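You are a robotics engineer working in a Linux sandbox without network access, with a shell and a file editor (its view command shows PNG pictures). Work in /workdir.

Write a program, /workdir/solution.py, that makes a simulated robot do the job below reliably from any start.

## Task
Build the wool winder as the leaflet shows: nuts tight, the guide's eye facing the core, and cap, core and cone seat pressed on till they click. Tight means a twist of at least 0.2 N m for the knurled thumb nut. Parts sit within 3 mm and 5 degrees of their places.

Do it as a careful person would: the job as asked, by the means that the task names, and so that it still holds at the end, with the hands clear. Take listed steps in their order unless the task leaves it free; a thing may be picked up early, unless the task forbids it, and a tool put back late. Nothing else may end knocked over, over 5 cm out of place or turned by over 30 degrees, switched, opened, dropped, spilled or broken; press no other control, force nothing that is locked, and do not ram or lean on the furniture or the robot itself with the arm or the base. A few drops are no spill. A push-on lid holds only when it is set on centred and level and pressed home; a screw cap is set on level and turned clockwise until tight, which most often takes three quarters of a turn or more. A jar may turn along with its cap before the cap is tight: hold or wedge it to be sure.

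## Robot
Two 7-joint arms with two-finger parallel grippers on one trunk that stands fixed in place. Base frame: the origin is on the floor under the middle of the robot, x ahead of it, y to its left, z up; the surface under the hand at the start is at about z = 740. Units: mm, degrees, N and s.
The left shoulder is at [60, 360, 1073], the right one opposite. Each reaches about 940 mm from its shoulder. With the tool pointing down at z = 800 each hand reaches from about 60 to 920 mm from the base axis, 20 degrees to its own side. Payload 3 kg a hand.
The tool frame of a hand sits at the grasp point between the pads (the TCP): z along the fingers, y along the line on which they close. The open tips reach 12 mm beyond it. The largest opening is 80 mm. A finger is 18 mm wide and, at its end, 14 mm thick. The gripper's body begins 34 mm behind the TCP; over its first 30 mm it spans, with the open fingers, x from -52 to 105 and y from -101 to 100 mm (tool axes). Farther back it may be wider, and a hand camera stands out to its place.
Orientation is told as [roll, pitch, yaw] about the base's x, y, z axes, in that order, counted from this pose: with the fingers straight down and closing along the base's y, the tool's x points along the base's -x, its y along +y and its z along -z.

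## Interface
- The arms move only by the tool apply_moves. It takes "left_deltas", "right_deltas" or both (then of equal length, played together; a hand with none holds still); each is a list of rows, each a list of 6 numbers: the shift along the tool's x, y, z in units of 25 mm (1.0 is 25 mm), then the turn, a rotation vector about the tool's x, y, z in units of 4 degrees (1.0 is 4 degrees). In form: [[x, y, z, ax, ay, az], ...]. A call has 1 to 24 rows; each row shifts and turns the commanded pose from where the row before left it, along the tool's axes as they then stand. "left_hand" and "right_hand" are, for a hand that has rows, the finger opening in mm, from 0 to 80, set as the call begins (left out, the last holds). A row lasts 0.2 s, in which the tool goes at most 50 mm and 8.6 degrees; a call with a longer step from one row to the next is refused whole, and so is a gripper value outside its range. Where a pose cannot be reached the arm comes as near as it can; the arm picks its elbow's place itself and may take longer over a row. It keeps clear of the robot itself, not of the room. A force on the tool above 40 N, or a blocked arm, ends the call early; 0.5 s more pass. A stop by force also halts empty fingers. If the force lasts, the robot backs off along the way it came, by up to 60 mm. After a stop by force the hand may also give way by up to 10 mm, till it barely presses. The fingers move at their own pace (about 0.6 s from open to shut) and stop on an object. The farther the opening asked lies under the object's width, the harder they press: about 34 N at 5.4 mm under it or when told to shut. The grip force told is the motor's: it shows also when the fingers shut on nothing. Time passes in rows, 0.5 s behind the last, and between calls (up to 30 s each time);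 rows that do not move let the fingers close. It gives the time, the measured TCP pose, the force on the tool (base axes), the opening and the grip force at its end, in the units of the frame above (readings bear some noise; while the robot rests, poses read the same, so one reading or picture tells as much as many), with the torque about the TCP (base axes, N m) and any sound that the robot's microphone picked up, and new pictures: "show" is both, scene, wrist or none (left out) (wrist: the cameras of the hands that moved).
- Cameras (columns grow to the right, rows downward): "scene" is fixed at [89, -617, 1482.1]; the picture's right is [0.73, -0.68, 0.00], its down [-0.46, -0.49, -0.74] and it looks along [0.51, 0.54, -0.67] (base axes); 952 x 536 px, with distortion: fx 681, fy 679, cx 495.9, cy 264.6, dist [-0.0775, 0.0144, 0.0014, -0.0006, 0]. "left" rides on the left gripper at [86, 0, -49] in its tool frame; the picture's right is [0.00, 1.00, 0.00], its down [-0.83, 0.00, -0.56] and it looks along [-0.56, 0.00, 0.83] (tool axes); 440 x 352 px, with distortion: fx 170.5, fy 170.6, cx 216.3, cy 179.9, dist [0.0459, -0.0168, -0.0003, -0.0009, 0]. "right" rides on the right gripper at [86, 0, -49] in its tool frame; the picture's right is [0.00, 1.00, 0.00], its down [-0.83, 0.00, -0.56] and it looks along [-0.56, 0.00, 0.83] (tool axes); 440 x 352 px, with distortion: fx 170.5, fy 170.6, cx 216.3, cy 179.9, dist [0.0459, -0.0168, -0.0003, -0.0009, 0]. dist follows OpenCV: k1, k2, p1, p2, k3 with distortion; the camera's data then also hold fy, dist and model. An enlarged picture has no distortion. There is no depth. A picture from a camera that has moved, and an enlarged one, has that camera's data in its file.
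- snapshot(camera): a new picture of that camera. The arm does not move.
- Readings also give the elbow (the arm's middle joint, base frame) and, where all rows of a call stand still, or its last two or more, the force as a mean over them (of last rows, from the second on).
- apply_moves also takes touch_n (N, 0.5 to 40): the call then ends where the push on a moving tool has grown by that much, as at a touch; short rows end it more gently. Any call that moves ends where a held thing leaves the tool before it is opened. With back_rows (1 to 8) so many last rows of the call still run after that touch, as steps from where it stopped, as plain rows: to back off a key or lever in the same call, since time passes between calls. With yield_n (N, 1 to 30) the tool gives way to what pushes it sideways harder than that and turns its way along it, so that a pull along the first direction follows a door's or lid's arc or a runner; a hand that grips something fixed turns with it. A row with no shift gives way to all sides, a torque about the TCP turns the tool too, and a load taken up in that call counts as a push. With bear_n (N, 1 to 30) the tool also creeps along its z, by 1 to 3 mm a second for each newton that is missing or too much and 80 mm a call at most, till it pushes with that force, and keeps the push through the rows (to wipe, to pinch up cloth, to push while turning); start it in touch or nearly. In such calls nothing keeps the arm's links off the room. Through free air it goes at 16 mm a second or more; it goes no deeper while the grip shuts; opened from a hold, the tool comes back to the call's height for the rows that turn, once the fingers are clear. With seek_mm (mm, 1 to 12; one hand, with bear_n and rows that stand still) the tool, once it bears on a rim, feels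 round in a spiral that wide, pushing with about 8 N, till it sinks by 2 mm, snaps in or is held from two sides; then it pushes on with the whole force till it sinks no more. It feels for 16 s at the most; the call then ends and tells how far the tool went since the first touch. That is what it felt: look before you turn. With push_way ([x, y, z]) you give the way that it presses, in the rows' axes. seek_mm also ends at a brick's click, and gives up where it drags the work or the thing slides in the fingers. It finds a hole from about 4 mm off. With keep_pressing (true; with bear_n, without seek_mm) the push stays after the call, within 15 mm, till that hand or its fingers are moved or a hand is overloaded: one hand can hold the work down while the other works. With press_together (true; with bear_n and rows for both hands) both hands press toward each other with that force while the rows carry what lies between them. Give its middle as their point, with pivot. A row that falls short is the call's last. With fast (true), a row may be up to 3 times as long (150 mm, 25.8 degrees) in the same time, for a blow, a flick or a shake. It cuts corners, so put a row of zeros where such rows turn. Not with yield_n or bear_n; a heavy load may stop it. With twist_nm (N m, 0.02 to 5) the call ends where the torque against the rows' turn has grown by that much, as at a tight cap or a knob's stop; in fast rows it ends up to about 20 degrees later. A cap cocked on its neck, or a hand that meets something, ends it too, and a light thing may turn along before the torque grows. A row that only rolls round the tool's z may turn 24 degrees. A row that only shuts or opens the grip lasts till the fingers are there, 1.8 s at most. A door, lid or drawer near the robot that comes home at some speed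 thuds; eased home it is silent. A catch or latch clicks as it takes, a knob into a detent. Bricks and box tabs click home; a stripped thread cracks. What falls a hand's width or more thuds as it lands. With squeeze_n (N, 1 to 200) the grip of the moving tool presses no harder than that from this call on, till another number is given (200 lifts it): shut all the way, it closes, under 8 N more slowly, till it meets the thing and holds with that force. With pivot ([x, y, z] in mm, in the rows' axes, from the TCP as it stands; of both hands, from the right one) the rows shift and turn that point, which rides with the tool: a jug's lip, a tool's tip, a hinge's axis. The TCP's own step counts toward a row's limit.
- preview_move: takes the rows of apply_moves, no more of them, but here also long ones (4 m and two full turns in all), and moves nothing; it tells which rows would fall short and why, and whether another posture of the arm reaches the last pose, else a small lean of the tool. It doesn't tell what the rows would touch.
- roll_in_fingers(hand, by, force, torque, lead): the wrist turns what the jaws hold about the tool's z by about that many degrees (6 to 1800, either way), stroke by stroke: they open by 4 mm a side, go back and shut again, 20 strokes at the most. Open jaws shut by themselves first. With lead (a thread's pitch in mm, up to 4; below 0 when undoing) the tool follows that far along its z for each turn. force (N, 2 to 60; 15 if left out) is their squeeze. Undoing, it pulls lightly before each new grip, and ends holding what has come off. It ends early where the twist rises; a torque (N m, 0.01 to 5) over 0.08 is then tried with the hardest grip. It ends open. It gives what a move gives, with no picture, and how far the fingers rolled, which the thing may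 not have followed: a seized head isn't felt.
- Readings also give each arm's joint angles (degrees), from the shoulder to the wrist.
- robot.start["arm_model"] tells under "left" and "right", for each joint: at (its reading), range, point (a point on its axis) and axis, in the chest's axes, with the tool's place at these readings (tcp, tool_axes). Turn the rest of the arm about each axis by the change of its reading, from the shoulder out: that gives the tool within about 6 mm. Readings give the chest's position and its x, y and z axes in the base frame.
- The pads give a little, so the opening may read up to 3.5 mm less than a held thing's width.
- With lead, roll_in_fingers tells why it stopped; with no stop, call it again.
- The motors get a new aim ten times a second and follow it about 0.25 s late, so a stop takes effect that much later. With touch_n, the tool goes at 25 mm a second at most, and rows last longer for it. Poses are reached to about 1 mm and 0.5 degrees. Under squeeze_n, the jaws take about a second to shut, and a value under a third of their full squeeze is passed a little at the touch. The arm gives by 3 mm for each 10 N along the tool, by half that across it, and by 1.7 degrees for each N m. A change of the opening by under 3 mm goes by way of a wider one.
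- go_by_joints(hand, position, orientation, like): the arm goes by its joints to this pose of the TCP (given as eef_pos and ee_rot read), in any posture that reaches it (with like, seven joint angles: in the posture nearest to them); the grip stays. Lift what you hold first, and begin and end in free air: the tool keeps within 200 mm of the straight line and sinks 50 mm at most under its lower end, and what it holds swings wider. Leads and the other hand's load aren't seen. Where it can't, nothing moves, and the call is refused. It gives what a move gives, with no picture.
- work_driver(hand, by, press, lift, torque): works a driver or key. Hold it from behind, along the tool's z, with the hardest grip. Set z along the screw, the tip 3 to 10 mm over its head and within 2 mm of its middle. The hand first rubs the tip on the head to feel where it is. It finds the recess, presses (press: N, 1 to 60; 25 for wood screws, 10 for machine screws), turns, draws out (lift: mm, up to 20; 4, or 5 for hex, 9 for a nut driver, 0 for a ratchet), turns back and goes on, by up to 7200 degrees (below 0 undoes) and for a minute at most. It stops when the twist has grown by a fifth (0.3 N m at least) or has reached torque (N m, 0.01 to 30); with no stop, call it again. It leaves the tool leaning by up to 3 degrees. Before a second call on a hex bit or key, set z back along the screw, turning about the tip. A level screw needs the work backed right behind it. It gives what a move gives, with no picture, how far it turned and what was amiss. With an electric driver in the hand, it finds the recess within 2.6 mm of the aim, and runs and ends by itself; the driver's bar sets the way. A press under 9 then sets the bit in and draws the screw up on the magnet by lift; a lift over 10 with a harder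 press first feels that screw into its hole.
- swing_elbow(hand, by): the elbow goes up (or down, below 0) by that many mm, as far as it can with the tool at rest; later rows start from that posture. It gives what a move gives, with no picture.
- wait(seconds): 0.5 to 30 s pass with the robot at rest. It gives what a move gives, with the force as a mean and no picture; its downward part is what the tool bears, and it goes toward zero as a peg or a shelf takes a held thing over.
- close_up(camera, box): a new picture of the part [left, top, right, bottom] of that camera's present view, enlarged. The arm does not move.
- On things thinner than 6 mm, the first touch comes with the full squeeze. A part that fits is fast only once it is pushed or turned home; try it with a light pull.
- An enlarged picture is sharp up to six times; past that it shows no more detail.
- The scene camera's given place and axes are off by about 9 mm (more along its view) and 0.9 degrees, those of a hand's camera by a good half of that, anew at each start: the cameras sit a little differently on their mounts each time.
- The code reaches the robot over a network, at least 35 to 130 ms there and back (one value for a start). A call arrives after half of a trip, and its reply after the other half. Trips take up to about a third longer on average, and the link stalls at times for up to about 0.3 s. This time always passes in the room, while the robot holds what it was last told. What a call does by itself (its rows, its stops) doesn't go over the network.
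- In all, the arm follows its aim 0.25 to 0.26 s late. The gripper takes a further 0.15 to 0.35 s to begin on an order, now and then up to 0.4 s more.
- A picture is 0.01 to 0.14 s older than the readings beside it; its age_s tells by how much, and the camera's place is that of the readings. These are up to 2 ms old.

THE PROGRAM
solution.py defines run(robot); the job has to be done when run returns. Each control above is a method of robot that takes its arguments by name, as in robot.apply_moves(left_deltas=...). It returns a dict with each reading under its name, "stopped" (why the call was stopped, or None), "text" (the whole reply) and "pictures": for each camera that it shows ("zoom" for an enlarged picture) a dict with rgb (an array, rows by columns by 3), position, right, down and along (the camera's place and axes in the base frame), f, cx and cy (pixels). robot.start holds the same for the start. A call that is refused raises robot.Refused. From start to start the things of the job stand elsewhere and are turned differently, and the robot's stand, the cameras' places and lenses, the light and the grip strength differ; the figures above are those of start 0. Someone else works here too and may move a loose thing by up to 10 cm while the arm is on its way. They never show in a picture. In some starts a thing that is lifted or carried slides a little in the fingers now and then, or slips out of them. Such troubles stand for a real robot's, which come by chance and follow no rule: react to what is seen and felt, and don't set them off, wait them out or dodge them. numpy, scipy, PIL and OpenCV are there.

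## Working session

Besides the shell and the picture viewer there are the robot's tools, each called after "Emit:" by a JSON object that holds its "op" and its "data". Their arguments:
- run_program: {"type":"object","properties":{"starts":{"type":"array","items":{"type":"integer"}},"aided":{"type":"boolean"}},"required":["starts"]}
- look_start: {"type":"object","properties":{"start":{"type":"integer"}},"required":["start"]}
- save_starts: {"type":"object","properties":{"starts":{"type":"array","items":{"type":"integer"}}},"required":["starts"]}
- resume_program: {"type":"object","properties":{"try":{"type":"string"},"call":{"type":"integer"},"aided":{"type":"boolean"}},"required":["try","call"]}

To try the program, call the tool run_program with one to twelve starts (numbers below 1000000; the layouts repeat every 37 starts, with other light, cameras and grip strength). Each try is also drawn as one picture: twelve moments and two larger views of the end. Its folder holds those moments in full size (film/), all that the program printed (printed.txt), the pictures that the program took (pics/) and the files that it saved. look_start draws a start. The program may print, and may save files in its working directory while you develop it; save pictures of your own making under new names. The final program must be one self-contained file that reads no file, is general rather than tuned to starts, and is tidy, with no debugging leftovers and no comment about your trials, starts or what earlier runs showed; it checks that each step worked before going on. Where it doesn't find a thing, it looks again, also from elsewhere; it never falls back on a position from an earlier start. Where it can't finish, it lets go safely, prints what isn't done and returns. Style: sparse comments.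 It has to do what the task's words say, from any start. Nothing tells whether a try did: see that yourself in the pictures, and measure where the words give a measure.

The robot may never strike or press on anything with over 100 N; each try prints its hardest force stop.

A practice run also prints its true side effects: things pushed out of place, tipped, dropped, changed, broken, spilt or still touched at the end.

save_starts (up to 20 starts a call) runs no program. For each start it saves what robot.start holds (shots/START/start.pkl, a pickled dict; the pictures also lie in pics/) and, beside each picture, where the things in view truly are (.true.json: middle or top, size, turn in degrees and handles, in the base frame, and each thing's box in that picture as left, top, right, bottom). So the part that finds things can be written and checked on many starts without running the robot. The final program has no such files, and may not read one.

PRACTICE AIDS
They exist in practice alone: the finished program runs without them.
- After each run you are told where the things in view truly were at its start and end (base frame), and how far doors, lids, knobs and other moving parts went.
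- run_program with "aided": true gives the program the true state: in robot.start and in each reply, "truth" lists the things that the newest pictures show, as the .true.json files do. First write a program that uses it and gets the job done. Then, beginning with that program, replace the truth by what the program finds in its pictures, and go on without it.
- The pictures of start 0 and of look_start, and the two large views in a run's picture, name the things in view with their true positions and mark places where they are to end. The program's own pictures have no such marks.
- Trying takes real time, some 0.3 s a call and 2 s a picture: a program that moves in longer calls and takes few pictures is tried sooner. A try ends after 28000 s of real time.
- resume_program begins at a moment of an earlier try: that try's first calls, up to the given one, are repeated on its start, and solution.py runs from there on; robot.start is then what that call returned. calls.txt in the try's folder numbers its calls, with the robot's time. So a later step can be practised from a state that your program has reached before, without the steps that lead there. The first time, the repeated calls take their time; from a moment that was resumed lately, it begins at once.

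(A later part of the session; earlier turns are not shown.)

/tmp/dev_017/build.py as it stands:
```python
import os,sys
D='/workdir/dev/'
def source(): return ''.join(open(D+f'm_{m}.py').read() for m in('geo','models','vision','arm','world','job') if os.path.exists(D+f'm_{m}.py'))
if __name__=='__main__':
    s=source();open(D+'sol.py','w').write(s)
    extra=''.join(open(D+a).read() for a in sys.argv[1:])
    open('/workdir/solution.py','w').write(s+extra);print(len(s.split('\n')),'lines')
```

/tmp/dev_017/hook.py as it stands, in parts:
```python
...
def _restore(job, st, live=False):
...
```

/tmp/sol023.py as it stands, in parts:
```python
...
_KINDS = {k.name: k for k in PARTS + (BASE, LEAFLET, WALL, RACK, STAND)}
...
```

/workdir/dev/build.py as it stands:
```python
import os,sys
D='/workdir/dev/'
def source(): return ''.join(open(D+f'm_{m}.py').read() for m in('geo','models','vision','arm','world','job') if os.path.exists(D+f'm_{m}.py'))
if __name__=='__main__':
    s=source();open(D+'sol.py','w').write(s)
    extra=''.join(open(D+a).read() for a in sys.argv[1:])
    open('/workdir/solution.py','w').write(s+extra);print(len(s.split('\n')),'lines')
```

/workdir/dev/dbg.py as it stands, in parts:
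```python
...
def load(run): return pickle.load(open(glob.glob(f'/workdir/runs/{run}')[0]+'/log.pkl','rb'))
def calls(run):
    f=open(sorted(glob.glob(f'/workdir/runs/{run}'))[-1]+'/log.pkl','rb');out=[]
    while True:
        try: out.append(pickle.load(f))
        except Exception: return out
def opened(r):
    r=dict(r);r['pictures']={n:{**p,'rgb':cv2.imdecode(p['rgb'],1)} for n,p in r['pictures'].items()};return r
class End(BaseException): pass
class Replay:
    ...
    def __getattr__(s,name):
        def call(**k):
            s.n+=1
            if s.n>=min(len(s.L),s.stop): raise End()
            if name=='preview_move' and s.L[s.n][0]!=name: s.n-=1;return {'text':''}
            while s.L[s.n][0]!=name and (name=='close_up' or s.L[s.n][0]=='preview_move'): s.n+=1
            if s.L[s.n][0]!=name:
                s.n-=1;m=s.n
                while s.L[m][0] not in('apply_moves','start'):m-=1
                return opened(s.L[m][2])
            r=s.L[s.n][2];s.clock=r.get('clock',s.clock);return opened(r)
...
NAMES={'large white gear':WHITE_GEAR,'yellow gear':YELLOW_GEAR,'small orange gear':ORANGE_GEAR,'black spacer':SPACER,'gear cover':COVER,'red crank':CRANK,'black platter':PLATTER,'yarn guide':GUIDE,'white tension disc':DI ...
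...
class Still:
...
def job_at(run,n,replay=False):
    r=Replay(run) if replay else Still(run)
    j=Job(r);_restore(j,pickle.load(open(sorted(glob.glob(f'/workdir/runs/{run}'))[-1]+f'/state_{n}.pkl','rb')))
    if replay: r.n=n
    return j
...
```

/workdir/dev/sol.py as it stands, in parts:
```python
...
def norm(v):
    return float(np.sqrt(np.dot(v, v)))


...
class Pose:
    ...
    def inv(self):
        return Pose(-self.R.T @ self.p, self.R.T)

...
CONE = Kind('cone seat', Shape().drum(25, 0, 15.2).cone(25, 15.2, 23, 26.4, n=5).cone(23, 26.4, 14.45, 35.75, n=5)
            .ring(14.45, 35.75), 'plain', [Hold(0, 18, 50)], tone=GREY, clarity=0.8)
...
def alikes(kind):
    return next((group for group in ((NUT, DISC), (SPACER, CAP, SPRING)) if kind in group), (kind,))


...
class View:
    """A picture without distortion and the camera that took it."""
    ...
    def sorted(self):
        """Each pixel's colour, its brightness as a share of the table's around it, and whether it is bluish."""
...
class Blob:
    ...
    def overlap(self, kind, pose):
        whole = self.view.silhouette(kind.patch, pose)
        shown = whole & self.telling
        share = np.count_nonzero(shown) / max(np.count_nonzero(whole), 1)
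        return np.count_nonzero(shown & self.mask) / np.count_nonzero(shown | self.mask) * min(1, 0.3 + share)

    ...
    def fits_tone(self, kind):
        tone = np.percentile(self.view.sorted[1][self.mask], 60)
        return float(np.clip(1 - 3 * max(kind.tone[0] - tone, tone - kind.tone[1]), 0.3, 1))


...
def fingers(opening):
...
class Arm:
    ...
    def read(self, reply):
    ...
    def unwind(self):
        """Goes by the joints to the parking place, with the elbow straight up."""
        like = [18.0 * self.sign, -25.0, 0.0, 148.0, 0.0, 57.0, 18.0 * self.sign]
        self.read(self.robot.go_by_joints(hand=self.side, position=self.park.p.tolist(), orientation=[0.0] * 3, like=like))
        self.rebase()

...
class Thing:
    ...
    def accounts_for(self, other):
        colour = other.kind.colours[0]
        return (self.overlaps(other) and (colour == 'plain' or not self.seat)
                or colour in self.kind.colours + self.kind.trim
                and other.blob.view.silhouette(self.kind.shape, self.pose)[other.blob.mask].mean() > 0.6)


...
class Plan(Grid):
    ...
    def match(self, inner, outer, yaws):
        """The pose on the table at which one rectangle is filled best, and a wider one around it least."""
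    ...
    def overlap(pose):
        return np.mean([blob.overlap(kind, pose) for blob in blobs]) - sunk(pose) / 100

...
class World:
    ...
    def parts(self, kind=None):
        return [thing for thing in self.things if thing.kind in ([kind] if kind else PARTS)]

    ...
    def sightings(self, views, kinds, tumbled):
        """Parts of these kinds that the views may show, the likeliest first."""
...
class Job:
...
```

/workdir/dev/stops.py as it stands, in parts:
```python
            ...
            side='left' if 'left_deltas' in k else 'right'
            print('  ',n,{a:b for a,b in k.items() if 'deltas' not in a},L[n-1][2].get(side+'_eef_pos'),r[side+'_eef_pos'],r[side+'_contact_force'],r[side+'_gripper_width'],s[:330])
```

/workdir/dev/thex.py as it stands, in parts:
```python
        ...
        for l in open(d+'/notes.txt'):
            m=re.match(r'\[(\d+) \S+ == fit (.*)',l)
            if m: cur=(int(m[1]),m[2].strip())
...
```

Emit:
{"op": "run_program", "data": {"starts": [48,46,47,54,55,56], "aided": true}}

```text
start 48: the program ran to its end; ended at 1378 s after 694 calls; force stops 0; side effects: none; picture: runs/025_start48/film.png
truly, at the start (base frame, mm): large white gear middle [503.0, 470.0, 762.0], turned -135.0 degrees; yellow gear middle [484.0, 355.0, 751.0], turned -30.0 degrees; small orange gear middle [807.0, 532.0, 762.0], turned 59.0 degrees; black spacer middle [605.0, 428.0, 752.0], turned 141.0 degrees; black spacer middle [592.0, 549.0, 752.0], turned 12.0 degrees; gear cover middle [787.0, 369.0, 757.0], turned -89.0 degrees; red crank middle [454.0, 78.0, 764.0], turned -92.0 degrees; black platter middle [808.0, -348.0, 760.0], turned 110.0 degrees; yarn guide middle [688.0, -234.0, 807.0],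 turned -25.0 degrees; white tension disc middle [727.0, 28.0, 744.0], turned 82.0 degrees; white tension disc middle [536.0, -165.0, 744.0], turned 8.0 degrees; tension spring middle [517.0, -238.0, 749.0], turned -141.0 degrees; black axle cap middle [722.0, 159.0, 748.0], turned 87.0 degrees; teal core middle [646.0, -352.0, 781.0], turned -118.0 degrees; knurled thumb nut middle [486.0, -123.0, 748.0], turned 63.0 degrees; knurled thumb nut middle [752.0, 208.0, 748.0], turned 160.0 degrees
truly, at the end (base frame, mm): large white gear middle [622.0, 201.0, 776.0], turned -166.0 degrees; yellow gear middle [622.0, 140.0, 765.0], turned -44.0 degrees; small orange gear middle [622.0, 104.0, 776.0], turned 14.0 degrees; black spacer middle [622.0, 255.0, 764.0], turned 30.0 degrees; black spacer middle [622.0, 50.0, 764.0], turned -22.0 degrees; gear cover middle [622.0, 152.0, 780.0], turned -90.0 degrees; red crank middle [628.0, 220.0, 815.0], turned -108.0 degrees; yarn guide middle [688.0, -234.0, 807.0], turned -25.0 degrees; white tension disc middle [727.0, 28.0, 744.0], turned 82.0 degrees; white tension disc middle [536.0, -165.0, 744.0], turned 8.0 degrees; tension spring middle [517.0, -238.0, 749.0], turned -141.0 degrees; black axle cap middle [620.0, 170.0, 807.0], turned 80.0 degrees; teal core middle [646.0, -352.0, 781.0], turned -118.0 degrees; knurled thumb nut middle [622.0, 50.0, 791.0], turned 39.0 degrees; knurled thumb nut middle [624.0, 169.0, 791.0], turned 161.0 degrees; knurled thumb nut middle [622.0, 255.0, 791.0], turned 113.0 degrees
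Stopped: the axle cap could not be taken. Not done: axle cap, core, tension disc, tension disc, tension spring, thumb nut, cone seat, yarn guide
cpu 192 s, clock 1378 s

start 46: the program ran to its end; ended at 1809 s after 907 calls; force stops 0; side effects: none; picture: runs/025_start46/film.png
truly, at the start (base frame, mm): large white gear middle [411.0, 56.0, 762.0], turned 104.0 degrees; yellow gear middle [398.0, 155.0, 751.0], turned -176.0 degrees; small orange gear middle [533.0, 416.0, 762.0], turned 5.0 degrees; black spacer middle [484.0, 332.0, 752.0], turned -157.0 degrees; black spacer middle [877.0, 226.0, 752.0], turned -103.0 degrees; gear cover middle [741.0, 322.0, 757.0], turned -93.0 degrees; red crank middle [490.0, -203.0, 764.0], turned -130.0 degrees; black platter middle [589.0, -324.0, 760.0], turned -87.0 degrees; yarn guide middle [761.0, -358.0, 807.0], turned -6.0 degrees; white tension disc middle [495.0, 16.0, 744.0], turned -130.0 degrees; white tension disc middle [397.0, -69.0, 744.0], turned -54.0 degrees; tension spring middle [714.0, -248.0, 749.0], turned -1.0 degrees; black axle cap middle [484.0, -96.0, 748.0], turned -44.0 degrees; teal core middle [742.0, -145.0, 781.0], turned -111.0 degrees; knurled thumb nut middle [743.0, 15.0, 748.0], turned -148.0 degrees; knurled thumb nut middle [737.0, -79.0, 748.0], turned 2.0 degrees
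truly, at the end (base frame, mm): large white gear middle [622.0, 101.0, 776.0], turned 78.0 degrees; yellow gear middle [622.0, 40.0, 765.0], turned 177.0 degrees; small orange gear middle [622.0, 4.0, 776.0], turned -71.0 degrees; black spacer middle [622.0, 155.0, 764.0], turned -172.0 degrees; black spacer middle [622.0, -50.0, 764.0], turned -24.0 degrees; gear cover middle [622.0, 52.0, 780.0], turned -90.0 degrees; red crank middle [626.0, 121.0, 815.0], turned -101.0 degrees; black platter middle [622.0, 3.0, 806.0], turned -11.0 degrees; yarn guide middle [761.0, -358.0, 807.0], turned -6.0 degrees; white tension disc middle [557.0, -85.0, 768.0], turned -131.0 degrees; white tension disc middle [557.0, -85.0, 777.0], turned -15.0 degrees; tension spring middle [557.0, -84.0, 791.0], turned 15.0 degrees; black axle cap middle [622.0, 101.0, 819.0], turned -58.0 degrees; teal core middle [622.0, 3.0, 848.0], turned -96.0 degrees; knurled thumb nut middle [622.0, 155.0, 791.0], turned -171.0 degrees; knurled thumb nut middle [626.0, 71.0, 791.0], turned 2.0 degrees
Stopped: the thumb nut could not be taken. Not done: thumb nut, cone seat, yarn guide
cpu 320 s, clock 1809 s

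start 47: the program ran to its end; ended at 1186 s after 558 calls; force stops 0; side effects: none; picture: runs/025_start47/film.png
truly, at the start (base frame, mm): large white gear middle [393.0, 225.0, 762.0], turned 138.0 degrees; yellow gear middle [690.0, 498.0, 751.0], turned -24.0 degrees; small orange gear middle [872.0, 285.0, 762.0], turned -155.0 degrees; black spacer middle [673.0, 257.0, 752.0], turned 102.0 degrees; black spacer middle [713.0, 55.0, 752.0], turned 33.0 degrees; gear cover middle [756.0, 298.0, 757.0], turned -91.0 degrees; red crank middle [408.0, -58.0, 764.0], turned 109.0 degrees; black platter middle [780.0, -158.0, 760.0], turned -103.0 degrees; yarn guide middle [767.0, -369.0, 807.0], turned 7.0 degrees; white tension disc middle [521.0, -464.0, 744.0], turned 91.0 degrees; white tension disc middle [410.0, -346.0, 744.0], turned -134.0 degrees; tension spring middle [667.0, -230.0, 749.0], turned -13.0 degrees; black axle cap middle [472.0, 124.0, 748.0], turned 40.0 degrees; teal core middle [641.0, -301.0, 781.0], turned 150.0 degrees; knurled thumb nut middle [513.0, 225.0, 748.0], turned -22.0 degrees; knurled thumb nut middle [609.0, 241.0, 748.0], turned 39.0 degrees
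truly, at the end (base frame, mm): large white gear middle [622.0, 101.0, 776.0], turned 131.0 degrees; yellow gear middle [622.0, 40.0, 765.0], turned -146.0 degrees; small orange gear middle [622.0, 4.0, 776.0], turned 163.0 degrees; black spacer middle [622.0, -50.0, 764.0], turned 72.0 degrees; black spacer middle [622.0, 155.0, 764.0], turned 33.0 degrees; gear cover middle [622.0, 52.0, 780.0], turned -90.0 degrees; red crank middle [629.0, 120.0, 815.0], turned -109.0 degrees; black platter middle [622.0, 4.0, 806.0], turned -78.0 degrees; yarn guide middle [767.0, -369.0, 807.0], turned 7.0 degrees; white tension disc middle [521.0, -464.0, 744.0], turned 91.0 degrees; white tension disc middle [410.0, -346.0, 744.0], turned -134.0 degrees; tension spring middle [667.0, -230.0, 749.0], turned -13.0 degrees; black axle cap middle [615.0, 73.0, 791.0], turned 24.0 degrees; teal core middle [641.0, -301.0, 781.0], turned 150.0 degrees; knurled thumb nut middle [548.0, 154.0, 766.0], turned 146.0 degrees; knurled thumb nut middle [622.0, 155.0, 791.0], turned -2.0 degrees
Stopped: the axle cap could not be taken. Not done: axle cap, core, tension disc, tension disc, tension spring, thumb nut, cone seat, yarn guide
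cpu 194 s, clock 1186 s

start 54: the program ran to its end; ended at 1472 s after 653 calls; force stops 0; side effects: none; picture: runs/025_start54/film.png
truly, at the start (base frame, mm): large white gear middle [463.0, 7.0, 762.0], turned 89.0 degrees; yellow gear middle [438.0, 207.0, 751.0], turned -113.0 degrees; small orange gear middle [627.0, 207.0, 762.0], turned -27.0 degrees; black spacer middle [764.0, 89.0, 752.0], turned 18.0 degrees; black spacer middle [566.0, 391.0, 752.0], turned 95.0 degrees; gear cover middle [716.0, 277.0, 757.0], turned -76.0 degrees; red crank middle [832.0, -345.0, 764.0], turned 33.0 degrees; black platter middle [521.0, -282.0, 760.0], turned 16.0 degrees; yarn guide middle [689.0, -392.0, 807.0], turned -18.0 degrees; white tension disc middle [552.0, -400.0, 744.0], turned 171.0 degrees; white tension disc middle [406.0, -228.0, 744.0], turned 0.0 degrees; tension spring middle [708.0, -76.0, 749.0], turned 161.0 degrees; black axle cap middle [710.0, 7.0, 748.0], turned -80.0 degrees; teal core middle [726.0, -149.0, 781.0], turned -153.0 degrees; knurled thumb nut middle [713.0, 56.0, 748.0], turned 129.0 degrees; knurled thumb nut middle [483.0, -151.0, 748.0], turned 142.0 degrees
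truly, at the end (base frame, mm): large white gear middle [622.0, 51.0, 776.0], turned 73.0 degrees; yellow gear middle [622.0, -10.0, 765.0], turned -105.0 degrees; small orange gear middle [622.0, -46.0, 776.0], turned -101.0 degrees; black spacer middle [622.0, -100.0, 764.0], turned -70.0 degrees; black spacer middle [622.0, 105.0, 764.0], turned 51.0 degrees; gear cover middle [621.0, 3.0, 780.0], turned -90.0 degrees; red crank middle [610.0, 67.0, 815.0], turned -52.0 degrees; black platter middle [622.0, -46.0, 806.0], turned -101.0 degrees; yarn guide middle [689.0, -392.0, 807.0], turned -18.0 degrees; white tension disc middle [552.0, -400.0, 744.0], turned 171.0 degrees; white tension disc middle [406.0, -228.0, 744.0], turned 0.0 degrees; tension spring middle [708.0, -76.0, 749.0], turned 161.0 degrees; black axle cap middle [608.0, 15.0, 792.0], turned -109.0 degrees; teal core middle [726.0, -149.0, 781.0], turned -153.0 degrees; knurled thumb nut middle [633.0, 14.0, 791.0], turned 125.0 degrees; knurled thumb nut middle [622.0, 105.0, 791.0], turned 134.0 degrees
Stopped: the axle cap could not be taken. Not done: axle cap, core, tension disc, tension disc, tension spring, thumb nut, cone seat, yarn guide
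cpu 219 s, clock 1472 s

start 55: the program ran to its end; ended at 1370 s after 635 calls; force stops 1, the hardest at 40 N; side effects: none; picture: runs/025_start55/film.png
truly, at the start (base frame, mm): large white gear middle [439.0, 252.0, 762.0], turned 66.0 degrees; yellow gear middle [613.0, 272.0, 751.0], turned 134.0 degrees; small orange gear middle [710.0, 65.0, 762.0], turned 24.0 degrees; black spacer middle [895.0, 277.0, 752.0], turned -132.0 degrees; black spacer middle [525.0, 375.0, 752.0], turned -123.0 degrees; gear cover middle [760.0, 283.0, 757.0], turned -88.0 degrees; red crank middle [651.0, -321.0, 764.0], turned -164.0 degrees; black platter middle [359.0, -378.0, 760.0], turned -150.0 degrees; yarn guide middle [793.0, -421.0, 807.0], turned 0.0 degrees; white tension disc middle [728.0, -98.0, 744.0], turned 45.0 degrees; white tension disc middle [787.0, -192.0, 744.0], turned -65.0 degrees; tension spring middle [733.0, -148.0, 749.0], turned 37.0 degrees; black axle cap middle [701.0, 10.0, 748.0], turned 68.0 degrees; teal core middle [677.0, -437.0, 781.0], turned 146.0 degrees; knurled thumb nut middle [750.0, 2.0, 748.0], turned 33.0 degrees; knurled thumb nut middle [798.0, -53.0, 748.0], turned -169.0 degrees
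truly, at the end (base frame, mm): large white gear middle [622.0, 51.0, 776.0], turned 60.0 degrees; yellow gear middle [622.0, -10.0, 765.0], turned 112.0 degrees; small orange gear middle [622.0, -46.0, 776.0], turned 30.0 degrees; black spacer middle [622.0, -100.0, 764.0], turned -146.0 degrees; black spacer middle [622.0, 105.0, 764.0], turned -134.0 degrees; gear cover middle [622.0, 3.0, 780.0], turned -90.0 degrees; red crank middle [612.0, 68.0, 815.0], turned -60.0 degrees; black platter middle [623.0, -46.0, 806.0], turned -90.0 degrees; yarn guide middle [793.0, -421.0, 807.0], turned 0.0 degrees; white tension disc middle [557.0, -135.0, 768.0], turned 45.0 degrees; white tension disc middle [574.0, -97.0, 756.0], turned -47.0 degrees; tension spring middle [733.0, -148.0, 749.0], turned 37.0 degrees; black axle cap middle [622.0, 51.0, 819.0], turned 75.0 degrees; teal core middle [623.0, -46.0, 848.0], turned 173.0 degrees; knurled thumb nut middle [622.0, 105.0, 791.0], turned 26.0 degrees; knurled thumb nut middle [631.0, 13.0, 791.0], turned -174.0 degrees
Stopped: the tension disc could not be taken. Not done: tension disc, tension spring, thumb nut, cone seat, yarn guide
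cpu 395 s, clock 1370 s

start 56: the program ran to its end; ended at 1246 s after 630 calls; force stops 0; side effects: none; picture: runs/025_start56/film.png
truly, at the start (base frame, mm): large white gear middle [546.0, 357.0, 762.0], turned 170.0 degrees; yellow gear middle [592.0, 458.0, 751.0], turned -6.0 degrees; small orange gear middle [775.0, 165.0, 762.0], turned -137.0 degrees; black spacer middle [353.0, 136.0, 752.0], turned -16.0 degrees; black spacer middle [461.0, 250.0, 752.0], turned -73.0 degrees; gear cover middle [752.0, 396.0, 757.0], turned -98.0 degrees; red crank middle [605.0, -297.0, 764.0], turned -158.0 degrees; black platter middle [419.0, -46.0, 760.0], turned -12.0 degrees; yarn guide middle [754.0, -212.0, 807.0], turned 11.0 degrees; white tension disc middle [864.0, -232.0, 744.0], turned 96.0 degrees; white tension disc middle [642.0, -420.0, 744.0], turned -4.0 degrees; tension spring middle [646.0, -171.0, 749.0], turned 46.0 degrees; black axle cap middle [773.0, 40.0, 748.0], turned -34.0 degrees; teal core middle [570.0, -193.0, 781.0], turned -64.0 degrees; knurled thumb nut middle [472.0, 49.0, 748.0], turned -131.0 degrees; knurled thumb nut middle [764.0, 99.0, 748.0], turned 94.0 degrees
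truly, at the end (base frame, mm): large white gear middle [622.0, 150.0, 776.0], turned 168.0 degrees; yellow gear middle [622.0, 90.0, 765.0], turned -1.0 degrees; small orange gear middle [622.0, 54.0, 776.0], turned -109.0 degrees; black spacer middle [622.0, 0.0, 764.0], turned -17.0 degrees; black spacer middle [622.0, 205.0, 764.0], turned -73.0 degrees; gear cover middle [621.0, 102.0, 780.0], turned -90.0 degrees; red crank middle [616.0, 170.0, 815.0], turned -72.0 degrees; black platter middle [622.0, 53.0, 806.0], turned 11.0 degrees; yarn guide middle [754.0, -212.0, 807.0], turned 11.0 degrees; white tension disc middle [864.0, -232.0, 744.0], turned 96.0 degrees; white tension disc middle [642.0, -420.0, 744.0], turned -4.0 degrees; tension spring middle [646.0, -171.0, 749.0], turned 46.0 degrees; black axle cap middle [638.0, 123.0, 791.0], turned -36.0 degrees; teal core middle [570.0, -193.0, 781.0], turned -64.0 degrees; knurled thumb nut middle [598.0, 166.0, 791.0], turned -98.0 degrees; knurled thumb nut middle [622.0, 205.0, 791.0], turned 65.0 degrees
Stopped: the axle cap could not be taken. Not done: axle cap, core, tension disc, tension disc, tension spring, thumb nut, cone seat, yarn guide
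cpu 212 s, clock 1246 s
```

```bash
cd /workdir/runs; cat > ../dev/tr.sh <<'E'
#!/bin/bash
# tr.sh run [max]: the troubles of a run in short
grep -E "DROP|TROUBLE|search|study|comb|drag|set down|meeting|settled" /workdir/runs/$1/notes.txt | grep -v purpose | sed -E 's/ \(\(left.*//; s/TROUBLE Trouble//; s/ [0-9]+s\]/]/; s/ +/ /g; s/\((thumb nut|tension disc|axle cap|spacer|tension spring|crank|core|platter|yarn guide|cone seat|yellow gear) (-?[0-9.]+)\)/\2/g; s/(\.[0-9])[0-9]/\1/g; s/clock.*//' | awk '{k=$0; sub(/^\[[0-9]+\] /,"",k); if (k ~ /^search/) {printf "s%s ", $NF} else print $0}' | cut -c1-140 | head -${2:-30}
E
chmod +x ../dev/tr.sh; for s in 48 46 47; do echo "### $s"; ../dev/tr.sh 025_start$s 24; done
```

```text
### 48
[36] study (0.7) [453.8 77.8 763.7 ] [0.0 0.4 0.9]
[88] DROP spacer [607.0 237.2 817.6] [-36.6 -14.9 77.7]
[96] TROUBLE Slipped('the spacer left the fingers')
[109] study () None None
[109] ('the spacer could not be taken')
s0 [121] study (0.2 0.1 0.3 0.7 0.3 0.2) [609.3 260.1 759.3] [-0.0 1. -0.0]
[136] set down spacer -0.0 [441.6 219.0 747.9]
[142] study (0.7) [441.8 219.2 747.0] [ 1. -0.0 -0.0]
[156] set down spacer -0.1 [ 399.8 -141.3 753.7]
[166] study (0.8) [ 399.6 -135.4 752.2] [-0. -0.0 1. ]
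[186] study (0.4 0.7 0.4) [787.5 92.1 748.0] [-0.0 0.0 1. ]
[196] study () None None
[196] ('the spacer could not be taken')
s0 [242] settled 0.4 
[253] DROP thumb nut [623.8 168.3 804.6] [32.2 1.7 64.7]
[413] meeting [ 430. -100. 861.7] [-0.0 0.9 -0.1] [0.1 0.1 0.9] [429.4 25.7 860.9] [-0.0 -0.9 -0.1] [-0.5 0.1 -0.7]
[421] DROP platter [619.6 168.9 849.1] [ 31.6 -2.4 109.2]
s0 [431] study (0.5) [619.1 169.4 819.3] [0.0 0. 1. ]
[438] meeting [ 430. -100. 859.7] [-0.1 -0.9 -0.0] [-0.9 0.1 -0.1] [ 427.5 -225.2 859.0] [-0.1 0.9 -0.0] [-0.7 -0.1 -0.5]
[461] DROP axle cap [619.5 169.7 835.7] [30.8 -2.5 95.9]
s0 [473] study () None None
[473] ('the axle cap could not be taken')
s0 [499] study () None None
[499] ('the axle cap could not be taken')
### 46
[35] study (0.7) [ 489.7 -203.6 763.5] [0.2 0.3 0.9]
[105] DROP spacer [610.8 85.6 823.6] [ 14.8 -11.4 83.7]
s0 [121] study (0.2 0.2 0.3 0.7 0.2 0.2) [620.1 57.6 771.6 ] [ 0.9 -0.1 -0.0]
[121] drag spacer left [620.1 57.6 791.9 ] [-41.5 17.2 0. ]
[125] ('the spacer could not be taken')
s0 [132] study (0.6 0.2 0.1) [593.0 60.3 762.2] [0.9 0.1 0.4]
[137] ('the spacer could not be taken')
s0 [144] study (0.6 0.2 0.2) [592.3 61.4 763.4] [0.8 0.1 0.4]
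[161] set down spacer -0.4 [440.4 100.5 747.5]
[170] study (0.7) [441.5 100.2 748.2] [-1. -0. -0.0]
[185] set down spacer -0.0 [440.2 100.2 753.8]
[197] study (0.4 0.8) [436.2 101.7 752.7] [-0.0 0. 1. ]
[223] settled -1.7 
[302] DROP thumb nut [624.5 71.0 807.0] [29.4 2.1 67.1 ]
[379] DROP crank [573.2 103.5 833.4] [ -3.0 -49.1 93.4]
s0 [388] study (0.6) [545.5 121.6 765.3] [-0.9 0.4 0.0]
[404] set down crank 1.1 [419.6 119.9 764.7]
[412] study (0.6) [419.0 119.7 764.5] [-0.1 0.3 0.9]
[440] meeting [430. 100. 851.2] [-0.1 0.9 -0.0] [0.0 0.1 0.9] [429.2 228.0 851.8] [-0.1 -0.9 -0.0] [-0.7 0.1 -0.6]
[480] DROP core [561.4 63.9 805.3] [ 36.5 -60.9 65.3]
s0 [489] study (0.6) [556.9 67.8 793.1] [-0. -0. 1.]
[526] DROP tension disc [570.3 -45.9 831.8] [146.4 -52.1 92. ]
[537] study () None None
[537] ('the tension disc could not be taken')
### 47
[36] study (0.7) [407.9 -58.2 762.6] [ 0.1 -0.3 0.9]
[58] DROP yellow gear [612.2 87.7 842.5] [ 14.1 -9.2 102.5 ]
s0 [66] study (0.5) [597.4 17.8 776.5] [0.8 0.5 0.0]
[69] ('the yellow gear could not be taken')
s0 [82] study (0.4 0.4 0.5) [596.7 17.9 776.8] [0.8 0.5 0. ]
[89] meeting [ 430. -100. 815.1] [-0.1 -0.7 -0.6] [-0.1 0.7 -0.6] [ 441.5 -146.5 858.4 ] [-0.1 0.7 -0.6] [-0.3 0.6 0.7]
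[104] set down yellow gear 0.2 [ 440.1 -179.9 751.2]
[176] settled -1.2 
[187] DROP thumb nut [616.9 137.3 803.0] [-35.5 -4.5 62.9]
[339] DROP crank [626.0 89.9 844.0] [ 11.8 4.5 104. ]
s0 [347] study (0.6) [771.4 70.7 763.7] [-0.3 0.1 0.9]
[377] meeting [ 430. -100. 862.0] [-0.0 0.9 -0.1] [0.1 0.1 0.9] [429.3 27.0 860.9] [-0.0 -0.9 -0.1] [-0.5 0.1 -0.7]
[399] DROP axle cap [620.1 69.7 804.5] [32.1 -1.4 64.5]
s0 [415] study () None None
[415] ('the axle cap could not be taken')
s0 [429] study () None None
[429] ('the axle cap could not be taken')
s0 s1 [468] study () None None
[468] ('the axle cap could not be taken')
s0 [487] study (0.3 0.2 0.2) [638.5 56.8 750.2] [0.1 0.9 0.0]
[487] ('the axle cap could not be taken')
s0 [500] study () None None
[500] ('the axle cap could not be taken')
s0 [525] study () None None
```

```bash
cd /workdir/runs; for s in 54 55 56; do echo "### $s"; ../dev/tr.sh 025_start$s 24; done
```

```text
### 54
[35] study (0.7) [ 832.3 -344.4 763.9] [-0.3 -0.2 0.9]
[85] DROP spacer [601.3 91.8 816.1] [-40.9 -19.9 76.1]
[100] ('the spacer did not go on')
[106] set down spacer 0.9 [459.8 159.7 753.4]
s0 [132] study (0.6 0.3 0.2) [601.2 93.5 764.4] [-0. 0.0 1. ]
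[159] settled 0.3 
[170] DROP thumb nut [627.9 18.3 804.1] [32.5 6.6 64.1]
[341] meeting [430. 0. 860.1] [-0.1 0.9 -0.0] [-0.8 -0.0 0.4] [428.4 127.8 859.7] [-0.1 -0.9 -0.0] [-0.8 0.1 -0.5]
[349] DROP platter [626.3 21.5 846.0] [ 29.3 4.9 106.0]
s0 [363] study () None None
[363] ('the platter could not be taken')
s0 [372] study (0.3 0.7) [580.6 -31.9 778.4] [ 0.3 0. -0.9]
[380] meeting [430. 0. 815.9] [-0.0 -0.9 -0.1] [ 0.1 -0.1 0.9] [431.3 -79.4 825.9] [-0.0 0.9 -0.1] [-0.3 0.1 0.9]
[395] set down platter 0.2 [419.9 -18.9 760.9]
[404] meeting [500. 0. 857.9] [-0.1 0.9 -0.1 ] [-0.8 -0.0 0.4] [499.1 127.0 857.3 ] [-0.1 -0.9 -0.1 ] [-0.6 0.1 -0.7]
[427] DROP axle cap [620.3 25.5 838.9] [25.3 -1.0 98.9]
s0 [441] study () None None
[441] ('the axle cap could not be taken')
s0 [467] study () None None
[467] ('the axle cap could not be taken')
s0 [480] study () None None
[480] ('the axle cap could not be taken')
s0 [495] study () None None
[495] ('the axle cap could not be taken')
### 55
[35] study (0.7) [ 650.5 -320.1 763.4] [0.3 0.1 0.9]
[56] TROUBLE Slipped('the yellow gear left the fingers')
s0 [64] study (0.8) [585.8 167.4 754.8] [-0.0 0.1 0.9]
[117] DROP spacer [595.2 35.3 800.5] [ 15.5 -26.2 60.5]
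s0 [135] study () None None
[135] ('the spacer could not be taken')
s0 [158] study (0.6 0.2 0.3) [595.9 36.4 776.3] [-0. -0.0 1. ]
[184] settled 0.3 
[270] set down thumb nut -0.4 [459.5 179.6 747.7 ]
[280] DROP thumb nut [626.8 24.5 838.8] [26.3 5.3 98.8]
[362] DROP crank [585.2 51.2 820.3] [ -0.4 -36.2 80.3]
s0 [371] study (0.6) [554.6 89.0 764.8] [-0.8 0.4 0.0]
[386] set down crank 1.3 [420.6 79.3 764.9]
[394] study (0.7) [420.6 78.3 764.3] [-0.3 0.1 0.9]
[419] meeting [430. 100. 859.7] [-0.1 0.9 -0.0] [-0.9 -0.1 -0.1] [428.6 227.2 859.0] [-0.1 -0.9 -0.0] [-0.7 0.1 -0.5]
[460] DROP core [558.4 10.7 801.3] [ 40.0 -63.0 61.3]
s0 [468] study (0.5) [558.4 11.6 792.6] [-0. -0. 1.]
[504] DROP tension disc [574.3 -95.6 841.4] [146.4 -47.3 101.5]
[516] study () None None
[516] ('the tension disc could not be taken')
s0 [522] study (0.5 0.9) [574.4 -95.8 755.8] [-0.0 -0. 1. ]
[522] ('the tension disc could not be taken')
[532] study () None None
[532] ('the tension disc could not be taken')
### 56
[35] study (0.7) [ 604.7 -296.8 763.8] [0.3 0.1 0.9]
[58] DROP yellow gear [612.6 137.5 842.1] [ 13.2 -9.3 102.1]
s0 [71] study (0.4 0.4 0.7) [565.4 84.3 774.5] [-0.0 -0.2 -0.9]
[79] meeting [430. 0. 870.1] [-0.1 -0.9 -0.0] [-0.7 0.1 -0.6 ] [436.7 -64.5 875.3] [-0.1 0.9 -0.0] [ 0.3 -0.0 -0.9]
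[95] set down yellow gear -3.4 [ 441.1 -160.1 747.5]
[104] study (0.8) [ 448.8 -158.2 750.6] [-0. -0. 1.]
[170] settled 0.1 
[181] DROP thumb nut [624.3 175.3 814.7] [-24.5 2.1 74.7]
[322] DROP crank [625.2 132.8 845.9] [ 17.9 3.2 105.9]
s0 [331] study (0.7) [557.4 88. 764.2] [0.0 1. 0.0]
[345] meeting [500. 0. 839.4] [ 0. -0.8 -0.5] [ 0.1 -0.5 0.8] [455.4 -36.0 842.0] [ 0. 0.8 -0.5] [-0.7 -0.3 -0.5]
[360] set down crank 0.7 [419.4 80.5 764.3]
[368] study (0.7) [418.6 79.1 763.0] [-0. 0.3 0.9]
[393] meeting [ 430. -100. 854.8] [-0.1 -0.9 -0.0] [-0.7 0.1 -0.6] [ 429.4 -227.3 854.3] [-0.1 0.9 -0.0] [-0.7 -0.1 -0.6]
[415] DROP axle cap [628.9 116.2 829.9] [34.4 7.0 90.0]
s0 [432] study (0.4 0.2 0.2) [646.1 209.5 755.0] [0. 0.6 0.7]
[432] ('the axle cap could not be taken')
s0 [433] TROUBLE Blocked('the left arm did not get through')
s0 [461] study () None None
[461] ('the axle cap could not be taken')
s0 [486] study (0.4 0.2 0.3) [596.6 165.5 789.9] [-0.9 -0.2 0.0]
s0 s1 [527] study () None None
[527] ('the axle cap could not be taken')
s0 [553] study (0.1 0.3 0.2) [591.8 168.6 788.3] [-0.0 0.2 -0.9]
```

```bash
cd /workdir/dev; export OMP_NUM_THREADS=1 OPENBLAS_NUM_THREADS=1; cat > drops.py <<'E'
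"collects the slips: state, later pictures and the truth"
from dbg import *
import re,os
from dbg import _KINDS
out=pickle.load(open('drops.pkl','rb')) if os.path.exists('drops.pkl') else []
for pat in sys.argv[1:]:
  for d in sorted(glob.glob(f'/workdir/runs/{pat}*')):
    run=os.path.basename(d);L=None;kind=None
    if any(x['run']==run for x in out):continue
    N=open(d+'/notes.txt').read().split('\n')
    for a,l in enumerate(N):
        m=re.match(r'\[(\d+) \S+ == fit (.*)',l)
        if m:kind=m[2]
        m=re.match(r'\[(\d+) \S+ TROUBLE Slipped',l)
        if not m or kind=='gear cover':continue
        L=L or calls(run);n=int(m[1]);side='left' if any('left' in k for k in L[n][1]) else 'right';p=np.array(L[n][2][side+'_eef_pos'])
        st=pickle.load(open(d+f'/state_{n}.pkl','rb'));K=_KINDS[kind]
        known=[Pose(*t[1])(_KINDS[t[0]].middle) for i,t in enumerate(st['things']) if t[0]==kind and i not in [x[5] for x in st['arms']]]
        end=next((int(re.match(r'\[(\d+)',x)[1]) for x in N[a+1:] if ' grasp ' in x and ' '+kind in x and any(' search ' in y for y in N[a:N.index(x)])),len(L))
        T=None
        for i in range(n+2,min(end+1,len(L))):
            for t in L[i][2].get('truth') or []:
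                if NAMES.get(t['name'],CONE if 'cone' in t['name'] else None) is K and all(norm(c-t['centre'])>8 for c in known) and T is None and norm((p-t['centre'])[:2])<250: T=t
        s=next((int(re.match(r'\[(\d+)',x)[1]) for x in N[a+1:] if ' search '+kind in x),None)
        if T is None or s is None: print(run,n,kind,'no truth or search');continue
        st2=pickle.load(open(d+f'/state_{max(int(f[6:-4]) for f in os.listdir(d) if f.startswith("state_") and int(f[6:-4])<=s)}.pkl','rb'))
        reads=[];last=None
        for i in range(s,min(end,s+120)):
            if L[i][0] in('apply_moves','go_by_joints'):last=L[i][2]
            if L[i][0]=='close_up' and last:
                t=[t for t in L[i][2].get('truth') or [] if t['name']==T['name'] and norm(np.array(t['centre'])-T['centre'])<4]
                reads.append((L[i][1]['camera'],{k:v for k,v in last.items() if k not in('pictures','truth')},L[i][2]['pictures']['zoom'],i,bool(t)))
        base=Pose(*[t[1] for t in st['things'] if t[0]=='base'][0])
        out.append(dict(run=run,n=n,kind=kind,state=st2,truth=T,reads=reads[:24],drop=p))
        print(len(out)-1,run,n,kind,'at',base.inv(np.array(T['centre'])).round(),'tilt',T['tilt'],'from drop %.0f'%norm((p-T['centre'])[:2]),'views',len(reads))
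pickle.dump(out,open('drops.pkl','wb'))
E
python drops.py 019 023 024 025
```

```text
0 019_start10 224 thumb nut at [-121. -108.    8.] tilt 0 from drop 103 views 4
1 019_start10 418 thumb nut at [ -28. -136.    8.] tilt 0 from drop 111 views 20
2 019_start11 269 platter at [ 439. -135.   20.] tilt 130 from drop 33 views 3
3 023_start40 171 thumb nut at [-23.   0.  79.] tilt 0 from drop 146 views 4
4 023_start41 70 orange gear at [  4. -76.  34.] tilt 0 from drop 120 views 3
5 023_start51 95 orange gear at [133.  34.  34.] tilt 0 from drop 22 views 3
6 023_start51 123 spacer at [ -75. -143.    7.] tilt 90 from drop 105 views 4
7 024_start39 620 yarn guide at [ 57. -69.  71.] tilt 0 from drop 1 views 63
8 024_start42 569 yarn guide at [ 127. -190.   59.] tilt 0 from drop 4 views 18
9 024_start76 307 crank at [ 16. -19.  85.] tilt 21 from drop 26 views 63
10 025_start46 106 spacer at [43. -2. 31.] tilt 90 from drop 31 views 12
11 025_start46 303 thumb nut at [29.  4. 51.] tilt 0 from drop 2 views 65
12 025_start46 380 crank at [-22. -76.  25.] tilt 88 from drop 45 views 4
13 025_start46 481 core at [ 32. -65.  53.] tilt 0 from drop 8 views 3
14 025_start46 527 tension disc at [145. -53.  16.] tilt 0 from drop 3 views 24
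15 025_start47 59 yellow gear at [ 85. -25.  38.] tilt 90 from drop 72 views 9
025_start47 188 thumb nut no truth or search
16 025_start47 340 crank at [ 31. 149.  24.] tilt 23 from drop 151 views 3
17 025_start47 400 axle cap at [29. -7. 51.] tilt 0 from drop 6 views 53
18 025_start48 89 spacer at [-59. -13.  19.] tilt 90 from drop 23 views 5
19 025_start48 96 spacer at [-59. -13.  19.] tilt 90 from drop 42 views 5
025_start48 254 thumb nut no truth or search
20 025_start48 422 platter at [32. -2. 79.] tilt 0 from drop 0 views 4
21 025_start48 462 axle cap at [31. -2. 67.] tilt 0 from drop 0 views 54
22 025_start54 86 spacer at [-41. -20.  24.] tilt 0 from drop 1 views 3
025_start54 171 thumb nut no truth or search
23 025_start54 350 platter at [ 83. -40.  39.] tilt 162 from drop 71 views 9
24 025_start54 428 axle cap at [ 36. -13.  52.] tilt 88 from drop 15 views 49
25 025_start55 56 yellow gear at [-116.  -35.   15.] tilt 9 from drop 106 views 4
26 025_start55 118 spacer at [ 15. -25.  36.] tilt 0 from drop 2 views 16
025_start55 281 thumb nut no truth or search
27 025_start55 363 crank at [-38. -66.  25.] tilt 88 from drop 59 views 4
28 025_start55 461 core at [ 40. -64.  53.] tilt 0 from drop 1 views 3
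29 025_start55 505 tension disc at [148. -48.  16.] tilt 0 from drop 1 views 50
30 025_start56 59 yellow gear at [ 69. -56.  25.] tilt 167 from drop 71 views 5
025_start56 182 thumb nut no truth or search
31 025_start56 323 crank at [ 63. -65.  25.] tilt 88 from drop 74 views 4
32 025_start56 416 axle cap at [28. 16. 51.] tilt 0 from drop 14 views 55
```

```bash
cd /workdir/dev; export OMP_NUM_THREADS=1 OPENBLAS_NUM_THREADS=1; python build.py hook.py; cat > tdrop.py <<'E'
from dbg import *
from dbg import _restore,_KINDS
D=pickle.load(open('drops.pkl','rb'));robot=Still('023_start51')
def setup(x,count=2):
    j=Job(robot);_restore(j,x['state']);w=j.world;kind=_KINDS[x['kind']]
    for a in w.arms:
        if a.load: w.things.remove(a.load)
        a.load=None
    V=[]
    for side,r,p,i,seen in x['reads'][:count]:
        a=w.arms[side=='right'];a.read(r);V.append(View({**p,'rgb':cv2.imdecode(p['rgb'],1)},a.camera,(fingers(round(a.width)),a.pose)));V[-1].n=i
    return j,w,kind,np.array(x['truth']['centre']),V
def chosen(): return [(i,x) for i,x in enumerate(D) if len(sys.argv)<2 or str(i) in sys.argv[1:]]
if __name__=='__main__':
  for i,x in chosen():
    j,w,kind,c,V=setup(x);t0=time.process_time();s=''
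    for vs in (V[:1],V):
        S=[t for t in w.sightings(vs,alikes(kind),True) if not any(o.accounts_for(t) for o in w.parts())];U=[]
        for t in S:
            if all(norm(t.centre-u.centre)>25 for u in U) and t.scores[t.kind]>0.3:U.append(t)
        s+=' | '+' '.join('%.2f/%.2f@%.0f'%(t.scores[t.kind],t.scores[t.kind]/t.blob.fits_tone(t.kind)-t.blob.overlap(t.kind,t.pose)/2,norm(t.centre-c)) for t in U[:4])
    print(i,kind.name,s,' %.0fs'%(time.process_time()-t0),flush=True)
E
python tdrop.py
```

```text
2361 lines
0 thumb nut  | 1.17/0.76@7 0.96/0.60@179 0.56/0.26@175 | 1.06/0.70@1 0.96/0.60@179 0.56/0.26@175  3s
1 thumb nut  | 1.17/0.77@8 0.62/0.46@288 0.45/0.30@244 0.40/0.18@69 | 1.16/0.80@1 0.62/0.46@288 0.45/0.30@244 0.40/0.18@69  4s
2 platter  | 0.89/0.45@3 | 0.66/0.21@9  2s
3 thumb nut  | 1.23/0.81@251 0.91/0.61@102 | 1.05/0.69@244 0.91/0.61@102  3s
4 orange gear  | 0.88/0.40@7 | 1.05/0.58@1  2s
5 orange gear  | 1.12/0.66@0 | 1.13/0.68@1  1s
6 spacer  | 1.11/0.70@2 0.47/0.27@159 | 1.12/0.71@1 0.47/0.27@159  3s
7 yarn guide  |  | 0.45/0.16@17 0.44/0.16@78  1s
8 yarn guide  |  | 0.48/0.10@73 0.45/0.15@49  1s
9 crank  | 0.60/0.20@49 0.44/0.05@114 0.39/0.02@147 | 0.60/0.20@49 0.39/0.01@116 0.37/0.01@150  3s
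10 spacer  | 1.10/0.78@1 | 1.04/0.72@1  5s
11 thumb nut  | 0.90/0.70@296 0.43/0.17@122 0.38/0.21@141 | 0.43/0.17@122 0.38/0.21@141  2s
12 crank  | 0.52/0.21@22 | 0.46/0.08@25  2s
13 core  | 1.10/0.72@0 | 1.20/0.71@0  1s
14 tension disc  |  | 0.40/0.30@210  1s
15 yellow gear  | 0.87/0.50@2 | 0.83/0.44@2  1s
16 crank  | 0.66/0.24@14 0.64/0.29@26 | 0.85/0.44@2 0.50/0.13@30  2s
17 axle cap  | 0.69/0.45@72 0.39/0.24@91 0.42/0.25@92 | 0.39/0.24@91 0.42/0.25@92  3s
18 spacer  | 1.16/0.79@245 0.95/0.67@8 0.79/0.57@194 0.60/0.45@165 | 1.16/0.79@245 0.79/0.57@194 0.69/0.38@7 0.60/0.45@165  5s
19 spacer  | 1.16/0.79@245 0.95/0.67@8 0.79/0.57@194 0.60/0.45@165 | 1.16/0.79@245 0.79/0.57@194 0.69/0.38@7 0.60/0.45@165  6s
20 platter  | 0.78/0.42@28 0.61/0.21@133 0.57/0.15@99 0.49/0.34@79 | 0.52/0.13@62 0.55/0.11@98 0.49/0.34@79 0.38/0.22@89  3s
21 axle cap  | 0.87/0.61@163 0.75/0.61@74 0.65/0.32@115 0.65/0.38@191 | 0.75/0.61@74 0.65/0.38@191 0.63/0.28@97 0.35/0.20@90  4s
22 spacer  | 0.83/0.48@6 0.59/0.39@246 0.47/0.30@81 0.43/0.27@174 | 0.95/0.68@2 0.59/0.39@246 0.47/0.30@81 0.43/0.27@174  4s
23 platter  | 0.70/0.39@61 0.53/0.32@180 0.51/0.26@17 0.35/0.24@89 | 0.61/0.18@13 0.53/0.32@180 0.35/0.24@89  4s
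24 axle cap  | 0.91/0.49@308 0.82/0.53@79 0.75/0.35@152 0.69/0.46@4 | 0.82/0.53@79 0.75/0.35@152 0.69/0.46@4 0.73/0.42@84  7s
25 yellow gear  | 0.95/0.52@5 | 0.98/0.57@4  2s
26 spacer  | 0.66/0.42@235 |   2s
27 crank  | 0.67/0.27@30 | 0.57/0.16@28  1s
28 core  | 1.16/0.75@1 | 1.16/0.75@1 0.45/0.13@32  1s
29 tension disc  | 1.45/0.96@1 0.78/0.71@227 0.69/0.53@235 | 1.42/0.92@1 0.78/0.71@227 0.69/0.53@235 0.48/0.12@29  3s
30 yellow gear  | 1.07/0.62@3 | 0.92/0.46@3  1s
31 crank  | 0.67/0.46@22 0.30/0.18@97 | 0.51/0.31@14 0.30/0.18@97  3s
32 axle cap  | 0.65/0.40@78 | 0.55/0.30@78  1s
```

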